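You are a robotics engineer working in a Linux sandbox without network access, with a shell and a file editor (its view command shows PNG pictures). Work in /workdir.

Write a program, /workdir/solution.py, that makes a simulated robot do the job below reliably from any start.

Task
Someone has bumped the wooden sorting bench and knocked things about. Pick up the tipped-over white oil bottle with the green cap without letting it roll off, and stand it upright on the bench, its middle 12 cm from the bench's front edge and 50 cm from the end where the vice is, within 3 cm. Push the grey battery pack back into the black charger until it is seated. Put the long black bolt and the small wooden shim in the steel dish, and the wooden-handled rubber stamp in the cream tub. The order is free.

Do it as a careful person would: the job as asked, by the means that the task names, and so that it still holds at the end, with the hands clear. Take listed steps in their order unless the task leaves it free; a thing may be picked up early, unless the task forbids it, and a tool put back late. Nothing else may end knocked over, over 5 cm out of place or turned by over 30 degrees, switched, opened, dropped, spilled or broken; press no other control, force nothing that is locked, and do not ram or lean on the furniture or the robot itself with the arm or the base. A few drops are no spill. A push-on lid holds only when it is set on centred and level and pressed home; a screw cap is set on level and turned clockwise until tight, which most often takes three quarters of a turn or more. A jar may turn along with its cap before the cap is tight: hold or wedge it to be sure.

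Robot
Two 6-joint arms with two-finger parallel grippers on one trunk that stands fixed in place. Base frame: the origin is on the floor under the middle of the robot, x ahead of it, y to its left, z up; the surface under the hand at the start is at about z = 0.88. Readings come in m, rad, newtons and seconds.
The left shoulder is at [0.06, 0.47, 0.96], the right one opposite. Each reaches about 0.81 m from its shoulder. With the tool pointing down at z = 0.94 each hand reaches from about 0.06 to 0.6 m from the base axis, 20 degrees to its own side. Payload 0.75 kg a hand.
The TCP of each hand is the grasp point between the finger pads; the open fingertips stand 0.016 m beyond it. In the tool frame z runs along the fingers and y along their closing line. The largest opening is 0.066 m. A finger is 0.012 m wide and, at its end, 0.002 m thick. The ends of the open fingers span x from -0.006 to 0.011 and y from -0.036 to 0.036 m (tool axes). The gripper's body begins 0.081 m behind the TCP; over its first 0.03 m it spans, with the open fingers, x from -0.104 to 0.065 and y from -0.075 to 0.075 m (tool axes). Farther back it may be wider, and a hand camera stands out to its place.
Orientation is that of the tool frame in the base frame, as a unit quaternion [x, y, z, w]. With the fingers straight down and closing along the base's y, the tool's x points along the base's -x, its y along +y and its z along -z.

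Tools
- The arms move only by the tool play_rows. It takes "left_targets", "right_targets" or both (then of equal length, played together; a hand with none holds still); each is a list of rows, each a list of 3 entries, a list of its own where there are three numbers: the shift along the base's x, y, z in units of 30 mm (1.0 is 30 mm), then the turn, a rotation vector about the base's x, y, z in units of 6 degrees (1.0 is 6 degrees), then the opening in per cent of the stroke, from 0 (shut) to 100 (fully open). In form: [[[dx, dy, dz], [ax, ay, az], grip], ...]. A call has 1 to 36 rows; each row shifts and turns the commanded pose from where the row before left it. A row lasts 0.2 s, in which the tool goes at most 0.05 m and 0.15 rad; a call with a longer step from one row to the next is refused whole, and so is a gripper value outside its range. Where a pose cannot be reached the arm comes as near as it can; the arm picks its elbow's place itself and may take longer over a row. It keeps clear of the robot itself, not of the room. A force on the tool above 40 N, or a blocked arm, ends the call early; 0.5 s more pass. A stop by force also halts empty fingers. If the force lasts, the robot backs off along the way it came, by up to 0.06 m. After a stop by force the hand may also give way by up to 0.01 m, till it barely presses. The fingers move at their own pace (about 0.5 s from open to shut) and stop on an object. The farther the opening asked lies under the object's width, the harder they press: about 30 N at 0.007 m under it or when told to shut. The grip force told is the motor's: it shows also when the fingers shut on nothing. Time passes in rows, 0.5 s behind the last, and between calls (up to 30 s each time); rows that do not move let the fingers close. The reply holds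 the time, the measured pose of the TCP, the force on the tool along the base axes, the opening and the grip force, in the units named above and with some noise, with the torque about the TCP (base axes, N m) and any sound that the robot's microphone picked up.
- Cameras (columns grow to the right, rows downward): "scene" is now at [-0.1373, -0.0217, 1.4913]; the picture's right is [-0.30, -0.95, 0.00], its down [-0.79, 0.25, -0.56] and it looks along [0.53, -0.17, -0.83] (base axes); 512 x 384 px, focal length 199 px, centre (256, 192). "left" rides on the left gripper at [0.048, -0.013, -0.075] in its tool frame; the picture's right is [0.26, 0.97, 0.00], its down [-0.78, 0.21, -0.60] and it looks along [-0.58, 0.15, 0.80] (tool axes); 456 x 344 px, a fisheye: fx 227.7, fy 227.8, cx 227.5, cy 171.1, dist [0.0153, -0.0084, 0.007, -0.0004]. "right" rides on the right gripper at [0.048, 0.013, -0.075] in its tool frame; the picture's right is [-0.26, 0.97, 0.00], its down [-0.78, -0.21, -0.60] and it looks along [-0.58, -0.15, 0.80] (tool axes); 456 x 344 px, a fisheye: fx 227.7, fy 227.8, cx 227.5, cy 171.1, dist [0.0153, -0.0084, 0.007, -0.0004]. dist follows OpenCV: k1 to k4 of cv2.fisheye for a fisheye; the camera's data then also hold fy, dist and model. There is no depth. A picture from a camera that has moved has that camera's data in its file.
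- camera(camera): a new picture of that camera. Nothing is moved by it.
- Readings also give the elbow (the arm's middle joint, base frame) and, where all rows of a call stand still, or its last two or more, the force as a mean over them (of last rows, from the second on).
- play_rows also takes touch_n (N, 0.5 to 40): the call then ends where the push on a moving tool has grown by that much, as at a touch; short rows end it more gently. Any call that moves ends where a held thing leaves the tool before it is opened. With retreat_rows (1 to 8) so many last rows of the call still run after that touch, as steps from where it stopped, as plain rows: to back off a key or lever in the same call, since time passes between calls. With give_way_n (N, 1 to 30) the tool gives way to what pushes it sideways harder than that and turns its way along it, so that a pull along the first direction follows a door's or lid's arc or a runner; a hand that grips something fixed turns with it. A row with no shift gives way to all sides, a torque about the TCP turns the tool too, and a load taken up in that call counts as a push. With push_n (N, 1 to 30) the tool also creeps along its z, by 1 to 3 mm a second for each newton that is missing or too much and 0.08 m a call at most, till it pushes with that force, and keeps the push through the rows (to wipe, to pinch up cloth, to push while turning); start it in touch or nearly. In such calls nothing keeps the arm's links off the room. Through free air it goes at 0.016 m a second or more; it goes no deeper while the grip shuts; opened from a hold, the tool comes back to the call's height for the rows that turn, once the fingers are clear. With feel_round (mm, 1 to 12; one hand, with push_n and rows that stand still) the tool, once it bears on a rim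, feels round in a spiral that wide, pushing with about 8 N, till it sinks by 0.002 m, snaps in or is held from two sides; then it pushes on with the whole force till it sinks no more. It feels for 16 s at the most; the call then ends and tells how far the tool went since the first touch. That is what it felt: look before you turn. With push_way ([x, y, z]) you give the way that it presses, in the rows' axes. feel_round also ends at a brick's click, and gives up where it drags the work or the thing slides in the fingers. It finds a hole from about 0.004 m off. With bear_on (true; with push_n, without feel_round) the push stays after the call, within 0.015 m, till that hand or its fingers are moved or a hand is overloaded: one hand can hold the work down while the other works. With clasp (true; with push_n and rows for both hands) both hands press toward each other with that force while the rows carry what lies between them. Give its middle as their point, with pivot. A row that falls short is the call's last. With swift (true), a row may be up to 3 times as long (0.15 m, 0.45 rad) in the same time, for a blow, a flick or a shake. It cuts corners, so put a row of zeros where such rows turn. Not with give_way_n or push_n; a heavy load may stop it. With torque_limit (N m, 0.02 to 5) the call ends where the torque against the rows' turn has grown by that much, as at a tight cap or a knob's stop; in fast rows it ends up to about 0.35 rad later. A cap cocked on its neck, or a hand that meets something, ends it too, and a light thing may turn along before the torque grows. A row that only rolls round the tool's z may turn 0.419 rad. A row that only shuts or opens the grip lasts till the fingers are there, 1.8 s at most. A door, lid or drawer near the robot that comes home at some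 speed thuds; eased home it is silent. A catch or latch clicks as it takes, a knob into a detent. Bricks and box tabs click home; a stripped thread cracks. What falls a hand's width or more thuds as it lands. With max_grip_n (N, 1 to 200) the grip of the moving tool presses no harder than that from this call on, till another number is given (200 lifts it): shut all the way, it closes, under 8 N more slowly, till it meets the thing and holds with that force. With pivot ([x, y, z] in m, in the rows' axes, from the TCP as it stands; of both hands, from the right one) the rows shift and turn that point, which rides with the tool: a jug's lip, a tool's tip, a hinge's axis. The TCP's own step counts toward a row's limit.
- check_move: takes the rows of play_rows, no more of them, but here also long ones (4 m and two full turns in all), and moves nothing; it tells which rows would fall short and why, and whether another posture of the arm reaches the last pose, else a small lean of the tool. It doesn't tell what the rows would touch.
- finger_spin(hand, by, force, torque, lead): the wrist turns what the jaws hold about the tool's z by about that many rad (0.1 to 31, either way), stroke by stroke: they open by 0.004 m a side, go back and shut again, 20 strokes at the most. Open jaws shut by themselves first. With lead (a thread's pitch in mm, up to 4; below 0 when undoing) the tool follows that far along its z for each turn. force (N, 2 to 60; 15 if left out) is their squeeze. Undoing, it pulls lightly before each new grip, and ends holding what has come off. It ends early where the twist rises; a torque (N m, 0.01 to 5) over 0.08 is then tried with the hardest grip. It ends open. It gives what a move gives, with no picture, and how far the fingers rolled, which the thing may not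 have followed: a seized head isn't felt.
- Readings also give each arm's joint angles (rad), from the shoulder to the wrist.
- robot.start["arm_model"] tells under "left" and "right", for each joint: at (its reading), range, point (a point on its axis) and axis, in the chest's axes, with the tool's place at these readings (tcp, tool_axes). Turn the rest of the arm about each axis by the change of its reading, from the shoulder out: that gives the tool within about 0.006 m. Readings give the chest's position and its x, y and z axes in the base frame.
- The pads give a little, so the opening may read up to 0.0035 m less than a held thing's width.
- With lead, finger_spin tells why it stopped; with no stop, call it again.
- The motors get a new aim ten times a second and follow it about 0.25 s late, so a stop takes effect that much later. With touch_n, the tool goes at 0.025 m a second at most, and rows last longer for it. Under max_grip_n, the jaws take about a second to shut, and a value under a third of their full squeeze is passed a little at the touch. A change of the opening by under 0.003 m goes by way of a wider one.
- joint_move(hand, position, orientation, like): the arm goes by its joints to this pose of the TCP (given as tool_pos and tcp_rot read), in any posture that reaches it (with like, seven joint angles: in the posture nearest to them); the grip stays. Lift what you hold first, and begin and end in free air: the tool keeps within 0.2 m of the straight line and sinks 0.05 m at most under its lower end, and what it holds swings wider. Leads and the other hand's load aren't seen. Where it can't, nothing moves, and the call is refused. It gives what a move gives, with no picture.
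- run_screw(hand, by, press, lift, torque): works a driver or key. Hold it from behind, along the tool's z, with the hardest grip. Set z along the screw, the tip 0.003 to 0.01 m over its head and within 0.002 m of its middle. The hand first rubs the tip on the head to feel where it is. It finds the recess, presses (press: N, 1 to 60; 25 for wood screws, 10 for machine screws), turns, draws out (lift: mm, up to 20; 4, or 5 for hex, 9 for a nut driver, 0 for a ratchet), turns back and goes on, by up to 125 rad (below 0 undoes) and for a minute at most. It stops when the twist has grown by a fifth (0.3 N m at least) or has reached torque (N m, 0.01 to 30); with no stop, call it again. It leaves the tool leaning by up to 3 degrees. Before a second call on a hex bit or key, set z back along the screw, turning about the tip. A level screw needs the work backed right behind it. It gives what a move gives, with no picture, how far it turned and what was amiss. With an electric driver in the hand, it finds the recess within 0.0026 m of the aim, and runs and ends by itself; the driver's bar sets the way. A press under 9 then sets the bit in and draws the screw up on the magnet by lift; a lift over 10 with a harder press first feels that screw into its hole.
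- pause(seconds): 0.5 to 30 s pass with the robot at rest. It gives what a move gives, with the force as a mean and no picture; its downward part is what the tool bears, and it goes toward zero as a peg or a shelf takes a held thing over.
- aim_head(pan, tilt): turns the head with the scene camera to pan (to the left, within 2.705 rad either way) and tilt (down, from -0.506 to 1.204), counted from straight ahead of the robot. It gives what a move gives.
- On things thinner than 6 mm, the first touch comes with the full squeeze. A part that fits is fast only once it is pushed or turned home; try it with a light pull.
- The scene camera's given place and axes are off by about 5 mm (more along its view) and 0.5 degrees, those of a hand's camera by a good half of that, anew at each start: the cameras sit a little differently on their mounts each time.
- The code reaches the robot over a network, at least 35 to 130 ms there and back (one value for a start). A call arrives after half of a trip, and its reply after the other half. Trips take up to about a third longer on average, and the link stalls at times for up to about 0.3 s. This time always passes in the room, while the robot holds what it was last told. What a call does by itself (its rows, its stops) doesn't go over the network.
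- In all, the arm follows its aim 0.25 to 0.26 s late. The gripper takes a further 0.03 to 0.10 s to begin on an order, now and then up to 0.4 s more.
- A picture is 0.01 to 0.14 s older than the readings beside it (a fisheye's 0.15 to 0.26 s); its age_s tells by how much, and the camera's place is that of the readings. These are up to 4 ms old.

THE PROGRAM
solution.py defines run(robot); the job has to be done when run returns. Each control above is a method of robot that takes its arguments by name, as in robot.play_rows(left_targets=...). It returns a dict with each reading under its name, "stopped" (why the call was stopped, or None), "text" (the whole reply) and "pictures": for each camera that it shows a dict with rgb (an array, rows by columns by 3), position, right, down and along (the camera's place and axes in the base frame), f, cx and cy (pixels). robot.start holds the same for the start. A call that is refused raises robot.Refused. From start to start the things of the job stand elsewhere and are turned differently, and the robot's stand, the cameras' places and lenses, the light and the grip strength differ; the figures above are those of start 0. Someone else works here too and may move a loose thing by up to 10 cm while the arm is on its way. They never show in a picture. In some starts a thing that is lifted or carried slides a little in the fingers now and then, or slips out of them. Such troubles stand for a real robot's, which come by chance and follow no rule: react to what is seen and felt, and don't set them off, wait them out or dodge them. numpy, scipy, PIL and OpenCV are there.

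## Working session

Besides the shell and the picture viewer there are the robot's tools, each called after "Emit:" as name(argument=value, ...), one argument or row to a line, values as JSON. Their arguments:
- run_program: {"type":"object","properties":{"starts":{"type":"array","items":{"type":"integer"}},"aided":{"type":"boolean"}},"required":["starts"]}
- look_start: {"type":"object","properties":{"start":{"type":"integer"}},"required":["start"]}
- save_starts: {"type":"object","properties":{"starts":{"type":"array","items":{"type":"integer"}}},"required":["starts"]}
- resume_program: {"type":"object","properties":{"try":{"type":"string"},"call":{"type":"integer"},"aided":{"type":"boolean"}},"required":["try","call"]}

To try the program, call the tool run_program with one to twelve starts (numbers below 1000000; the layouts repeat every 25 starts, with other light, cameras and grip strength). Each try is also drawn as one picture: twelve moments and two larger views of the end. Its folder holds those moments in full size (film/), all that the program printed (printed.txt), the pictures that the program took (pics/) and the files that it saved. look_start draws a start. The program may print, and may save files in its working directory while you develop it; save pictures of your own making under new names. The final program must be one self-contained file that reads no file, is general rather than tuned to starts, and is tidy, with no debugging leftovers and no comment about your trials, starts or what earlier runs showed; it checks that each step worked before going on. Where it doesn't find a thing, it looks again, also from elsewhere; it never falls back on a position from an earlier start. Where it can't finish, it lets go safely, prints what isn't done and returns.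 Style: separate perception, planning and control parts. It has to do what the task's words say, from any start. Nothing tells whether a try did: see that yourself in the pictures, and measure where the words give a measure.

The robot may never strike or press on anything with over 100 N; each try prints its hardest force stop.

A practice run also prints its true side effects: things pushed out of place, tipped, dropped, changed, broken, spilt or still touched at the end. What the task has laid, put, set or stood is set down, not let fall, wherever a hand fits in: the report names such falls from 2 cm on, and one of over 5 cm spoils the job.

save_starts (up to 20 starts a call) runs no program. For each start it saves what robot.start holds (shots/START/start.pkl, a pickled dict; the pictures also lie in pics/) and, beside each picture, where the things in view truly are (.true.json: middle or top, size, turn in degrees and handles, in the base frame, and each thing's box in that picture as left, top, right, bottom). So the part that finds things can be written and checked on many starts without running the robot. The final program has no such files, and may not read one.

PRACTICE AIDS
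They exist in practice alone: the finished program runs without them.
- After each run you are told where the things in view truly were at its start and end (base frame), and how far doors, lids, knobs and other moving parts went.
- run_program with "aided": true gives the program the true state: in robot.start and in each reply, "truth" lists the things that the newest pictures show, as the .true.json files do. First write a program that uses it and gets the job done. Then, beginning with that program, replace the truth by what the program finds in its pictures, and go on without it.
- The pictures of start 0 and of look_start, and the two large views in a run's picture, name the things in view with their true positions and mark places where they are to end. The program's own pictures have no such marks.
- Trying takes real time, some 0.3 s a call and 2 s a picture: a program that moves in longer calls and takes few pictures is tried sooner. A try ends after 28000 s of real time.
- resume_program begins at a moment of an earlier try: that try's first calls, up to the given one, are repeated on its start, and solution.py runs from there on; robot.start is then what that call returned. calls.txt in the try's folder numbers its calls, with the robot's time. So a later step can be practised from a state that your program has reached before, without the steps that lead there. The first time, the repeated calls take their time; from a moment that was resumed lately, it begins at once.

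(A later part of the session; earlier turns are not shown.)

```bash
cd /workdir; cat src/p3a_calibration.py
```

```text
# ======================================================================================
# Perception: pictures, calibration and the bench
# ======================================================================================

BENCH_Z = 0.88
WOOD_RGB = np.array([190, 160, 132], np.float32)

# Each material's log_colour where the bench shows as WOOD_RGB: lit, shaded, and the spread of brightness, warmth and tint.
COLOURS = {
    WOOD: ((5.24, 0.157, 0.167), (5.02, 0.171, 0.190), (0.07, 0.013, 0.016)),
    WHITE: ((5.48, 0.010, 0.035), (4.90, 0.095, 0.120), (0.11, 0.024, 0.024)),
    GREEN: ((4.80, -0.45, 0.270), (4.30, -0.40, 0.260), (0.16, 0.075, 0.140)),
    ORANGE: ((4.95, 0.245, 0.350), (4.30, 0.340, 0.460), (0.13, 0.035, 0.045)),
    OLIVE: ((4.85, 0.135, 0.188), (4.00, 0.215, 0.275), (0.09, 0.019, 0.019)),
    BLACK: ((3.90, 0.130, 0.110), (2.90, 0.030, -0.02), (0.28, 0.095, 0.065)),
    GREY: ((5.05, -0.015, -0.05), (4.45, 0.070, 0.055), (0.19, 0.024, 0.021)),
    PLATE: ((5.10, 0.015, -0.05), (4.55, 0.015, -0.055), (0.16, 0.018, 0.020)),
    CREAM: ((5.00, 0.060, 0.110), (4.15, 0.100, 0.150), (0.15, 0.026, 0.022)),
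    STEEL: ((5.15, 0.020, 0.045), (4.35, 0.025, 0.050), (0.16, 0.020, 0.022)),
    SLATE: ((4.35, -0.035, -0.115), (3.75, 0.110, 0.040), (0.21, 0.042, 0.028)),
    BLUE: ((5.15, -0.07, -0.250), (4.40, -0.26, -0.690), (0.16, 0.050, 0.075)),
}
# What else a picture may show, and how often: the bench lit and in shadow, grey things, and anything at all.
BACKDROP = [(2.0, COLOURS[WOOD]), (0.25, ((4.95, 0.174, 0.193), (4.55, 0.180, 0.195), (0.11, 0.018, 0.018))),
            (0.2, ((5.2, 0.04, 0.05), (4.5, 0.04, 0.02), (0.3, 0.07, 0.05))),
            (0.2, ((5.0, 0.05, 0.05), (3.6, 0.05, 0.05), (0.6, 0.25, 0.25)))]


def log_colour(rgb):
    """Per pixel: log brightness, log red over green and log green over blue."""
    c = np.log(rgb.astype(np.float32) + 8)
    return np.stack([c.mean(-1), c[..., 0] - c[..., 1], c[..., 1] - c[..., 2]], -1)


class Palette:
    """A table of how likely each colour is to be each material rather than backdrop, from 0 to 255."""

    LOW, STEP, SIZE = np.array([2.1, -0.8, -0.9]), np.array([0.07, 0.014, 0.014]), (56, 96, 112)

    def __init__(self):
        colours = (np.stack(grid(*map(np.arange, self.SIZE))).T * self.STEP + self.LOW).astype(np.float32)
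        backdrop = sum(share * self._density(colours, *colour) for share, colour in BACKDROP)
        self.table = np.zeros((OTHER + 1, len(colours)), np.uint8)
        for material, colour in COLOURS.items():
            self.table[material] = 255 / (1 + backdrop / self._density(colours, *colour))

    @staticmethod
    def _density(colours, lit, shaded, spread):
        axes = np.array([[1, 0, 0], [0, 0.5, -1], [0, 0.5, 1]]) / spread
        off, way = (colours - np.float32(lit)) @ np.float32(axes), np.float32(np.subtract(shaded, lit) @ axes)
        off -= np.clip(off @ way / (way @ way), 0, 1)[:, None] * way
        return (1 + np.einsum('ij,ij->i', off, off) / 8) ** -5.5 / (np.prod(spread) * (1 + length(way) / 2.5))

    def entries(self, levelled):
        """Each pixel's place in the table."""
        cells = np.round((log_colour(cv2.GaussianBlur(levelled, (0, 0), 0.7)) - self.LOW) / self.STEP).astype(int)
        return np.ravel_multi_index(np.moveaxis(cells, -1, 0), self.SIZE, 'clip').astype(np.float32)


PALETTE = Palette()


def wood_colour(rgb):
    """The commonest warm, bright colour among the given pixels, or None if there is little of it."""
    colour = log_colour(rgb)
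    warm = (colour[:, 0] > 4.2) & (colour[:, 1] > 0.08) & (colour[:, 2] > 0.08)
    if warm.sum() < 1500:
        return None
    return np.median(rgb[length((colour - np.median(colour[warm], 0)) / [0.4, 0.08, 0.08]) < 1.5], 0)


def wood_mask(levelled):
    """Bare bench in a picture that is levelled to show it as WOOD_RGB."""
    off = log_colour(cv2.GaussianBlur(levelled, (0, 0), 1.0)) - log_colour(WOOD_RGB)
    mask = (length(off[..., 1:]) < 0.10) & (np.abs(off[..., 0]) < 0.5)
    _, labels, stats, _ = cv2.connectedComponentsWithStats((~mask).astype(np.uint8))
    stain = (stats[labels, cv2.CC_STAT_AREA] < 120) & (off[..., 0] > -0.1)
    return (mask | stain).astype(np.uint8)


class View(Camera):
    """A hand camera's picture, with the posture that it was taken in.

    usual_wood is the colour that this camera has so far shown for the bench; it serves where little is in sight.
    """

    def __init__(self, picture, kin, q, gap, usual_wood):
        super().__init__(picture, kin.camera(q))
        self.kin, self.q, self.gap, self.rgb = kin, q, gap, picture['rgb']
        self.clear = clear_pixels(self, kin.lens(), gap)
        self.wood_rgb = wood_colour(self.rgb[self.clear > 0][::4])
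        if self.wood_rgb is None:
            self.wood_rgb = usual_wood
        self.levelled = self.rgb * (WOOD_RGB / self.wood_rgb).astype(np.float32)
        self.wood = cv2.erode(wood_mask(self.levelled) & self.clear, np.ones((5, 5)))
        self.entries = PALETTE.entries(self.levelled)

    @property
    def tool(self):
        return self.pose @ inverse(self.kin.lens())

    def colours(self, pixels):
        return sample(self.entries, pixels, cv2.INTER_NEAREST).astype(np.int32)

    def likeness(self, pixels, materials):
        """How much the picture looks like the given materials at the given pixels, from 0 to 1."""
        return PALETTE.table[materials, self.colours(pixels)] / np.float32(255)


class Grain:
    """The wood grain of the bench top, seen from above at 1 mm a cell, and where it is known."""

    CELL, HALF_PATCH, HALF_SPAN = 0.001, 24, 400

    def __init__(self, corner, texture, weight):
        self.corner, self.texture, self.weight = np.array(corner), texture, weight

    @classmethod
    def of(cls, view):
        ahead = view.position[:2] + 0.2 * view.pose[:2, Z]
        corner = np.round(ahead / cls.CELL).astype(int) - cls.HALF_SPAN
        span = 2 * cls.HALF_SPAN
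        cells = np.stack(grid(*[np.arange(1.5, span, 4)] * 2), -1).reshape(span // 4, span // 4, 2)
        points = cls.points(cells + corner)
        pixels = cv2.resize(view.project(points).astype(np.float32), (span, span))
        footprint = length(points - view.position) ** 2 / (view.position[Z] - BENCH_Z) / view.focal[0]
        footprint = cv2.resize(footprint.astype(np.float32), (span, span))
        seen = (cv2.remap(view.wood, pixels, None, cv2.INTER_NEAREST) > 0) & (footprint < 0.0035)
        shade = cv2.remap(np.log(view.rgb[..., 1:].mean(-1, dtype=np.float32) + 5), pixels, None, cv2.INTER_LINEAR)
        mask = seen.astype(np.float32)
        fine, coarse = (cv2.GaussianBlur(shade * mask, (0, 0), s) / (cv2.GaussianBlur(mask, (0, 0), s) + 1e-4)
                        for s in (1.0, 5.0))
        j, i, width, height = cv2.boundingRect(seen.astype(np.uint8))
        window = np.s_[i:i + height, j:j + width]
        weight = mask / np.maximum(footprint / cls.CELL, 1) ** 3
        return cls(corner + [i, j], (np.clip(fine - coarse, -0.06, 0.06) * mask)[window].copy(), weight[window].copy())

    @classmethod
    def merged(cls, grains):
        low = np.min([g.corner for g in grains], 0)
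        size = np.max([g.corner + g.texture.shape for g in grains], 0) - low
        texture, weight = np.zeros((2, *size), np.float32)
        for g in grains:
            (i, j), (h, w) = g.corner - low, g.texture.shape
            texture[i:i + h, j:j + w] += g.texture * g.weight
            weight[i:i + h, j:j + w] += g.weight
        return cls(low, texture / (weight + 1e-6), weight)

    @classmethod
    def points(cls, cells):
        return np.concatenate([cells * cls.CELL, np.full(cells.shape[:-1] + (1,), BENCH_Z)], -1)

    def cut(self, layer, corner, shape):
        """The part of a layer that starts at another corner; zero where it is unknown."""
        shift = np.c_[np.eye(2), (self.corner - corner)[::-1]]
        return cv2.warpAffine(layer, shift, tuple(shape[::-1]), flags=cv2.INTER_NEAREST)

    def overlap(self, other):
        if not self.texture.size or not other.texture.size:
            return np.zeros(self.texture.shape, bool)
        return (self.weight > 0) & (other.cut(other.weight, self.corner, self.weight.shape) > 0)

    def match(self, other, reach):
        """Places of the same patches of grain in this map and in the other, sought within reach cells."""
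        none, h = (np.zeros((0, 3)),) * 2, self.HALF_PATCH
        both = self.overlap(other)
        if both.sum() < 8 * h * h:
            return none
        filled = cv2.blur(both.astype(np.float32), (2 * h, 2 * h))[h:-h:h, h:-h:h] > 0.8
        middles = np.argwhere(filled) * h + h
        theirs = other.cut(other.texture, self.corner - reach, np.add(both.shape, 2 * reach))
        pairs = []
        for i, j in middles[::len(middles) // 60 + 1]:
            score = cv2.matchTemplate(theirs[i - h:i + h + 2 * reach, j - h:j + h + 2 * reach],
                                      self.texture[i - h:i + h, j - h:j + h], cv2.TM_CCOEFF_NORMED)
            _, best, _, (b, a) = cv2.minMaxLoc(score)
            if best > 0.55 and 0 < min(a, b) and max(a, b) < 2 * reach:
                pairs.append([i, j, i + a - reach + peak(score[a - 1:a + 2, b]),
                              j + b - reach + peak(score[a, b - 1:b + 2])])
        if len(pairs) < 5:
            return none
        pairs = np.array(pairs) - 0.5
        _, agree = cv2.estimateAffine2D(pairs[:, :2].copy(), pairs[:, 2:].copy(),
                                        ransacReprojThreshold=3.5 if reach > 12 else 1.5)
        if agree is None or agree.sum() < max(5, 0.4 * len(pairs)):
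            return none
        pairs = pairs[agree[:, 0] > 0]
        return self.points(pairs[:, :2] + self.corner), self.points(pairs[:, 2:] + self.corner)


def peak(three):
    """Where a parabola through three neighbouring values peaks, counted from the middle one."""
    return 0.5 * (three[2] - three[0]) / (2 * three[1] - three[0] - three[2] + 1e-12)


def on_bench(place, rays):
    """Where rays of a camera meet the bench, and how those points move when the camera is nudged."""
    way = rays @ place[:3, :3].T
    arm = way * ((BENCH_Z - place[Z, 3]) / way[:, Z:])
    along = np.eye(3)[:2] - (way[:, :2] / way[:, Z:])[:, :, None] * UP
    return (place[:3, 3] + arm)[:, :2], np.concatenate([along, np.cross(arm[:, None], along)], -1)


class Calibration:
    """Finds both arms' errors, and each picture's true pose, from the grain that pictures share."""

    PLAY = np.array([0.0005] * 3 + [0.002] * 3)
    MATCH_SPREAD = 0.0005

    def __init__(self, kinematics):
        self.kinematics = list(kinematics)
        self.map = None

    def solve(self, views):
        """Adjust everything together; returns the share of each arm's views that are tied to others."""
        for reach in (36, 14, 5):
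            grains = [Grain.of(view) for view in views]
            links = self._links(views, grains, reach)
            for tolerance in np.geomspace(max(reach / 2, 2), 2, 8):
                self._step(views, links, tolerance)
        tied = {i for link in links for i in link[:2]}
        if tied:
            self.map = Grain.merged([Grain.of(views[i]) for i in tied])
        return min(np.mean([i in tied for i, view in enumerate(views) if view.kin is kin]) for kin in self.kinematics)

    @staticmethod
    def _links(views, grains, reach):
        shared = np.zeros((len(views),) * 2)
        for i, j in itertools.combinations(range(len(views)), 2):
            shared[i, j] = shared[j, i] = grains[i].overlap(grains[j]).sum()
        links = []
        for i, j in sorted({(min(i, j), max(i, j)) for i in range(len(views)) for j in np.argsort(-shared[i])[:6]}):
            here, there = grains[i].match(grains[j], reach) if i != j else ((), ())
            if len(here):
                links.append((i, j, views[i].local(here), views[j].local(there)))
        return links

    def _step(self, views, links, tolerance):
        """One robust Gauss-Newton step on the views' poses and the arms' errors."""
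        count = 6 * len(views) + 18 * len(self.kinematics)
        normal, gradient = np.zeros((count, count)), np.zeros(count)

        def add(columns, slope, miss):
            normal[np.ix_(columns, columns)] += slope.T @ slope
            gradient[columns] += slope.T @ miss

        for i, j, rays_i, rays_j in links:
            (a, slope_a), (b, slope_b) = on_bench(views[i].pose, rays_i), on_bench(views[j].pose, rays_j)
            weight = self._weight(a - b, tolerance)
            add(np.r_[6 * i:6 * i + 6, 6 * j:6 * j + 6],
                (np.concatenate([slope_a, -slope_b], -1) * weight[..., None]).reshape(-1, 12), ((a - b) * weight).ravel())
        blocks = [6 * len(views) + 18 * k + np.arange(18) for k in range(len(self.kinematics))]
        for kin, block in zip(self.kinematics, blocks):
            own = [i for i, view in enumerate(views) if view.kin is kin]
            q = np.array([views[i].q for i in own])
            expected = kin.camera(q)
            slopes = np.stack([difference(kin.camera(q, kin.error + 1e-5 * e), expected) for e in np.eye(18)], -1) / 1e-5
            for i, place, slope in zip(own, expected, slopes):
                add(np.r_[6 * i:6 * i + 6, block], np.c_[np.eye(6), -slope] / self.PLAY[:, None],
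                    difference(views[i].pose, place) / self.PLAY)
            add(block, np.diag(1 / kin.ERROR_SPREAD), kin.error / kin.ERROR_SPREAD)
        step = -np.linalg.solve(normal, gradient)
        for i, view in enumerate(views):
            view.pose = nudged(view.pose, step[6 * i:6 * i + 6])
        for kin, block in zip(self.kinematics, blocks):
            kin.error = kin.error + step[block]

    def _weight(self, miss, tolerance):
        return 1 / np.hypot(self.MATCH_SPREAD, length(miss) / tolerance)[:, None]

    def register(self, view):
        """Correct a later picture's pose against the grain of the first ones."""
        expected = view.pose
        here, there = Grain.of(view).match(self.map, 10)
        rays, stiffness = view.local(here), np.diag(1 / (2 * self.PLAY) ** 2)
        for tolerance in (8, 4, 2, 2) if len(here) else ():
            spots, slope = on_bench(view.pose, rays)
            weight = self._weight(spots - there[:, :2], tolerance)
            slope, miss = (slope * weight[..., None]).reshape(-1, 6), ((spots - there[:, :2]) * weight).ravel()
            view.pose = nudged(view.pose, -np.linalg.solve(slope.T @ slope + stiffness, slope.T @ miss
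                                                           + stiffness @ difference(view.pose, expected)))
        return len(here)


def rough_bench(picture):
    """The bench frame from the head camera: at the front corner by the vice, x inward; None if not seen."""
    x, y = np.arange(0.05, 1.1, 0.005), np.arange(-1.0, 1.0, 0.005)
    points = np.stack(np.broadcast_arrays(x[:, None], y, BENCH_Z), -1)
    rgb = sample(picture['rgb'], Camera(picture, given_pose(picture)).project(points))
    wood_rgb = wood_colour(rgb.reshape(-1, 3))
    if wood_rgb is None:
        return None
    wood = cv2.morphologyEx(wood_mask(rgb * (WOOD_RGB / wood_rgb)), cv2.MORPH_OPEN, np.ones((3, 3)))
    _, labels, stats, _ = cv2.connectedComponentsWithStats(wood)
    top = labels == 1 + np.argmax(stats[1:, cv2.CC_STAT_AREA])
    front = np.median(x[top.argmax(0)[top.any(0)]])
    rows = top[(x > front + 0.18) & (x < front + 0.42) & top.any(1)]
    if len(rows) < 10:
        return None
    return pose(p=[front, np.median(y[::-1][rows[:, ::-1].argmax(1)]), BENCH_Z])


def edge_points(views, bench, starts, outward):
    """Where the wood ends along scan lines across an edge (bench frame), as seen from the bench's side of it."""
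    steps = np.arange(-0.07, 0.07, 0.001)
    lines = starts[:, None] + steps[:, None] * outward
    found = []
    for view in views:
        pixels = view.project(apply(bench, lines))
        wood, clear = sample(view.wood, pixels) > 0, sample(view.clear, pixels) > 0
        eye = apply(inverse(bench), view.position)
        for line, on, visible in zip(lines, wood, clear):
            last = len(on) - 1 - on[::-1].argmax()
            if 10 < last < len(on) - 25 and on[last - 10:last].all() and visible[last:last + 25].all():
                spot = line[last]
                if (spot - eye) @ outward > 0.005 and length(spot - eye) < 0.55:
                    found.append(spot + outward * 2.5 * length(spot - eye) / view.focal[0])
    return np.array(found).reshape(-1, 3)


def measure_bench(views, bench):
    """The bench frame from calibrated hand pictures; None where they don't show both edges."""
    along = np.arange(-1.0, -0.24, 0.01)
    front = edge_points(views, bench, along[:, None] * [0, 1, 0], np.array([-1.0, 0, 0]))
    across = np.arange(0.18, 0.44, 0.01)
    end = edge_points(views, bench, across[:, None] * [1, 0, 0], np.array([0, 1.0, 0]))
    if len(front) < 20 or len(end) < 6:
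        return None
    slopes, offsets = grid(np.arange(-0.06, 0.061, 0.004), np.arange(-0.07, 0.07, 0.002))
    close = np.abs(front[:, X] - slopes[:, None] * (front[:, Y] + 0.6) - offsets[:, None]) < 0.004
    front = front[close[close.sum(1).argmax()]]
    slope, offset = np.polyfit(front[:, Y], front[:, X], 1)
    side = np.median(end[:, Y] + slope * end[:, X])
    return bench @ pose(turn(Z, -slope), [offset + slope * side, side - slope * offset, 0])
```

```bash
cd /workdir; cat src/p3b_fit.py; sed -n 200,205p src/p1_geometry.py
```

```text
# ======================================================================================
# Perception: finding the things
# ======================================================================================


def unhidden(points, eye, bodies):
    """Which points the eye sees past the given (shape, pose) bodies."""
    ways, seen = unit(eye - points), np.ones(len(points), bool)
    for shape, place in bodies:
        middle, radius = apply(place, shape.middle), length(shape.half)
        along = ((middle - points) * ways).sum(-1)
        near = np.flatnonzero(seen & (along > -radius) & (length(points + along[:, None] * ways - middle) < radius))
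        if len(near):
            steps = along[near, None] + np.arange(-radius, radius, max(2.5 * MM, radius / 30))
            sight = points[near, None] + steps[..., None] * ways[near, None]
            seen[near] = ((shape.distance(apply(inverse(place), sight)) > -0.4 * MM) | (steps < 2 * MM)).all(1)
    return seen


def shown(view, points, bodies):
    visible = (sample(view.clear, view.project(points)) > 0) & (points[:, Z] > BENCH_Z - 2 * MM)
    visible[visible] = unhidden(points[visible], view.position, bodies)
    return visible


@dataclass
class Outline:
    """Pieces of a model's edges in one view: where, which way across them, and the materials before and behind."""
    points: np.ndarray
    across: np.ndarray
    pixels: np.ndarray
    materials: np.ndarray

    @classmethod
    def of(cls, model, place, view, others):
        sight = unit(apply(inverse(place), view.position) - model.edge_points)
        facing = np.einsum('eij,ej->ei', model.edge_normals, sight)
        rim = (facing[:, 0] > 0) != (facing[:, 1] > 0)
        pick = np.flatnonzero(rim | (model.edge_marked & (facing.min(1) > 0.2)))
        rim, sight, facing, materials = rim[pick], sight[pick], facing[pick], model.edge_materials[pick]
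        across = np.cross(model.edge_ways[pick], sight)
        outward = np.where(rim[:, None], model.edge_normals[pick].sum(1), np.diff(model.edge_inward[pick], axis=1)[:, 0])
        across *= np.sign((across * outward).sum(-1))[:, None]
        materials[rim, 0], materials[rim, 1] = materials[rim, facing[rim].argmax(1)], OTHER
        points = apply(place, model.edge_points[pick])
        pixels = length(across) / length(points - view.position) * view.focal[0]
        keep = shown(view, points, [(model, place)] + others) & (pixels > 0.2)
        return cls(points[keep], unit(across[keep]) @ place[:3, :3].T, np.minimum(pixels[keep], 5), materials[keep])

    def measure(self, view, reach):
        """How far across each piece the picture's edge lies, how marked it is (0 to 1), and a pixel's size."""
        pixel = length(self.points - view.position) / view.focal[0]
        half = int(np.clip(reach / pixel.mean(), 2, 24)) + 4
        steps = np.arange(-half, half + 1)
        spots = view.project(self.points[:, None] + (steps * pixel[:, None])[..., None] * self.across[:, None])
        rgb = sample(view.levelled, spots)
        contrast = length(rgb[:, 2:] - rgb[:, :-2])[:, 2:-2]
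        sharp = contrast / (contrast + 10 + 0.08 * length(rgb[:, 3:-3]))
        likeness = view.likeness(spots[:, :, None], self.materials[:, None])
        change = likeness[..., 0] - likeness[..., 1]
        before, behind = change[:, :-6] + change[:, 1:-5], change[:, 5:-1] + change[:, 6:]
        same = (self.materials[:, :1] == self.materials[:, 1:]) | (self.materials[:, :1] == OTHER)
        fitting = np.where(same, 0.4, 0.2 * likeness[:, 1:-5, 0] + 0.8 * np.clip((before - behind) / 2, 0, 1))
        clear = sample(view.clear, spots) > 0
        crest = (contrast[:, 1:-1] >= contrast[:, :-2]) & (contrast[:, 1:-1] > contrast[:, 2:])
        marked = (sharp * (0.05 + fitting) * clear[:, :-6] * clear[:, 6:])[:, 1:-1] * crest
        best = np.argmax(marked * np.exp(-0.5 * (steps[4:-4] / (half - 3)) ** 2), 1)
        rows = np.arange(len(best))
        fine = np.clip(peak(contrast[rows, best + np.arange(3)[:, None]]), -0.5, 0.5)
        return (steps[4:-4][best] + fine) * pixel, marked[rows, best], pixel


def refine(model, place, views, others, stiffness, reaches):
    """Move a model onto its edges in the views. stiffness (6 x 6) ties its middle and axes to the given pose."""
    centred = pose(p=model.middle)
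    first = place = place @ centred
    for reach in reaches:
        slopes, misses, spreads, weights = [], [], [], []
        for view in views:
            outline = Outline.of(model, place @ inverse(centred), view, others)
            if len(outline.points) > 3:
                miss, marked, pixel = outline.measure(view, reach)
                weight = np.minimum(marked / 0.35, 1) ** 2 * outline.pixels
                slopes.append(np.c_[outline.across, np.cross(outline.points - place[:3, 3], outline.across)])
                misses.append(miss), spreads.append(0.5 * pixel + 0.25 * MM)
                weights.append(weight * min(0.1, 25 / outline.pixels.sum()))
        if not slopes:
            break
        slope, miss, spread, weight = map(np.concatenate, (slopes, misses, spreads, weights))
        step, offset = np.zeros(6), difference(place, first)
        for tolerance in np.linspace(reach / 2, reach / 8, 4):
            trust = weight / spread ** 2 / (1 + ((miss - slope @ step) / np.maximum(tolerance, spread)) ** 2) ** 2
            step = np.linalg.solve((slope.T * trust) @ slope + stiffness, (slope.T * trust) @ miss - stiffness @ offset)
        place = nudged(place, step)
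    return place @ inverse(centred)


def visible_faces(model, place, view, others, most=250):
    """Points, materials and sizes in pixels of the model's faces that the view shows, and their share of its front."""
    sight = apply(inverse(place), view.position) - model.face_points
    size = model.face_areas * (model.face_normals * sight).sum(-1) / length(sight) ** 3 * view.focal[0] ** 2
    pick = np.flatnonzero((size > 0) & (model.face_materials != OTHER))
    stride = len(pick) // most + 1
    pick = pick[::stride]
    points = apply(place, model.face_points[pick])
    front = unhidden(points, view.position, [(model, place)])
    keep = front & shown(view, points, others)
    size = size[pick] * stride
    return points[keep], model.face_materials[pick[keep]], size[keep], size[keep].sum() / (size[front].sum() + 1e-9)


def sight_value(model, place, view, others):
    """How much a view tells about a thing at this place: about 1 for the whole of it from 0.2 m."""
    far = length(apply(place, model.middle) - view.position)
    return visible_faces(model, place, view, others, 60)[3] ** 1.5 * min(1.5, (0.2 / far) ** 1.5)


def agreement(model, place, views, others):
    """How well the views bear out a thing at this place, by its colours and its edges on every side, from 0 to 1."""
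    colours, sides = np.zeros((2, OTHER)), np.zeros((2, 6))
    for view in views:
        points, materials, size, share = visible_faces(model, place, view, others)
        outline = Outline.of(model, place, view, others)
        if share < 0.1 or len(outline.points) < 4:
            continue
        likeness = view.likeness(view.project(points), materials)
        colours += [np.bincount(materials, part, OTHER) for part in (likeness * size, size)]
        miss, marked, pixel = outline.measure(view, 2 * MM)
        support = np.clip(marked / 0.24 - 0.35, 0, 1) * np.exp(-0.5 * (miss / (pixel + 0.7 * MM)) ** 2)
        side = np.argmax(outline.across @ np.c_[place[:3, :3], -place[:3, :3]], 1)
        sides += [np.bincount(side, part, 6) for part in (support * outline.pixels, outline.pixels)]
    if not colours[1].any():
        return 0.0
    colour, edges = (np.exp(np.average(np.log((found + 0.1 * sought + 1e-9) / (1.1 * sought + 1e-9)), weights=sought ** 0.5))
                     for found, sought in (colours, sides))
    return float(np.sqrt(colour) * edges)


class Search:
    """Proposes poses for things from the colours that the views agree on, in cells above a part of the bench."""

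    CELL, LEVELS = 4 * MM, np.array([4, 11, 19, 28, 38, 50, 64, 85, 112]) * MM
    BORDER = 0.09

    def __init__(self, views, bench, low, high):
        self.bench = bench
        self.x, self.y = (np.arange(a - self.BORDER, b + self.BORDER, self.CELL) for a, b in zip(low, high))
        cells = apply(bench, self._cells(self.x, self.y)).astype(np.float32)
        self.colours, self.weights = [], []
        for view in views:
            pixels = view.project(cells)
            self.colours.append(view.colours(pixels))
            self.weights.append(sample(view.clear, pixels) / np.float32(0.02 + ((cells - view.position) ** 2).sum(-1)))
        self.total = sum(self.weights) + 2

    def _cells(self, x, y):
        return np.stack(np.broadcast_arrays(x[:, None], y, self.LEVELS[:, None, None]), -1)

    def _template(self, model, place):
        """Weights for the cells round a thing: positive in it, negative in a shell about it."""
        side = np.arange(-22, 23) * self.CELL
        points = apply(inverse(place), self._cells(side, side))
        distance = model.distance(points)
        if model.hollow:
            rim = np.abs(points[..., Z] - 2 * model.half[Z] + 4 * MM) < 7 * MM
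            distance = np.where(rim, (points @ model.walls[:, :3].T + model.walls[:, 3]).max(-1), FAR)
        inside, shell = distance < 0.7 * MM, (distance > 4 * MM) & (distance < 14 * MM)
        return inside / max(inside.sum(), 1) - 0.8 * shell / shell.sum()

    def seeds(self, model, count, free):
        """The likeliest poses of a model among those that free accepts."""
        table = PALETTE.table[[m for m in set(model.face_materials) if m != OTHER]].max(0) / np.float32(255)
        volume = sum(table[colours] * weights for colours, weights in zip(self.colours, self.weights)) / self.total
        shape = [cv2.getOptimalDFTSize(n) for n in volume.shape[1:]]
        spectrum = fft.rfft2(np.float32(volume ** 2), shape)
        first = round(self.BORDER / self.CELL)
        found = []
        for rest in model.rests:
            upright = abs(rest[Z, Z]) > 0.99
            span = 2 * np.pi / (model.symmetry or np.inf) if upright else 2 * np.pi
            for yaw in np.arange(0, span + 1e-9, min(np.pi / 9, 0.012 / model.half.max())):
                place = pose(turn(Z, yaw)) @ rest
                kernel = fft.rfft2(np.float32(self._template(model, place)), shape)
                score = np.roll(fft.irfft2((spectrum * kernel.conj()).sum(0), shape), 22, (0, 1))
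                score = score[first:len(self.x) - first, first:len(self.y) - first]
                for i, j in np.argwhere((score == cv2.dilate(score, np.ones((11, 11)))) & (score > 0.5 * score.max())):
                    found.append((score[i, j], self.bench @ shifted(place, [self.x[first + i], self.y[first + j], 0])))
        seeds = []
        for score, place in sorted(found, key=lambda pair: -pair[0]):
            if all(model.apart(place, seed) > 0.4 * model.half.max() for seed in seeds) and free(place):
                seeds.append(place)
                if len(seeds) == count:
                    break
        return seeds


def best_views(model, place, views, others, count):
    values = np.array([sight_value(model, place, view, others) for view in views])
    return [views[i] for i in np.argsort(-values)[:count] if values[i] > 0.02]


def fitted(model, seeds, views, others, reaches=(12, 8, 5, 3, 2)):
    """The best of the poses that the seeds lead to, as (agreement, pose)."""
    results = [(0.0, None)]
    for seed in seeds:
        chosen = best_views(model, seed, views, others, 7)
        place = refine(model, seed, chosen, others, model.unrest, np.array(reaches) * MM)
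        results.append((agreement(model, place, chosen, others), place))
    return max(results, key=lambda result: result[0])


def lookalikes(model, place):
    """Poses that a fit could have mistaken for this one: slid a little, turned round, or lying on another side."""
    middle = apply(place, model.middle)
    longest = place[:3, np.argmax(model.half * (np.abs(place[Z, :3]) < 0.7))]
    ways = [longest, -longest] + ([np.cross(UP, longest), np.cross(longest, UP)] if np.ptp(model.half[:2]) < 0.01 else [])
    poses = [shifted(place, 0.018 * way * [1, 1, 0]) for way in ways]
    for rest in model.rests:
        heading = np.arctan2(*(place[:3, :3] @ rest[:3, :3].T)[[Y, X], X])
        turned = [pose(turn(Z, heading + k * np.pi / 2), [*middle[:2], BENCH_Z]) @ rest for k in range(4)]
        poses += [other for other in turned if np.abs(model.distance(apply(inverse(place) @ other, model.hull))).max() < 0.015]
    distinct = [place]
    for other in poses:
        if all(model.apart(other, known) > 0.01 for known in distinct):
            distinct.append(other)
    return distinct[1:]


def identified(model, seeds, views, others):
    """As fitted, but also tried against the poses that look like the best one."""
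    best = fitted(model, seeds, views, others)
    for _ in range(3):
        rival = fitted(model, lookalikes(model, best[1]), views, others) if best[0] else best
        if rival[0] < best[0] + 0.005:
            break
        best = rival
    return best

    def local(self, points):
        return (points - self.position) @ self.pose[:3, :3]

    def project(self, points):
        return self.pixels(self.local(points))
```

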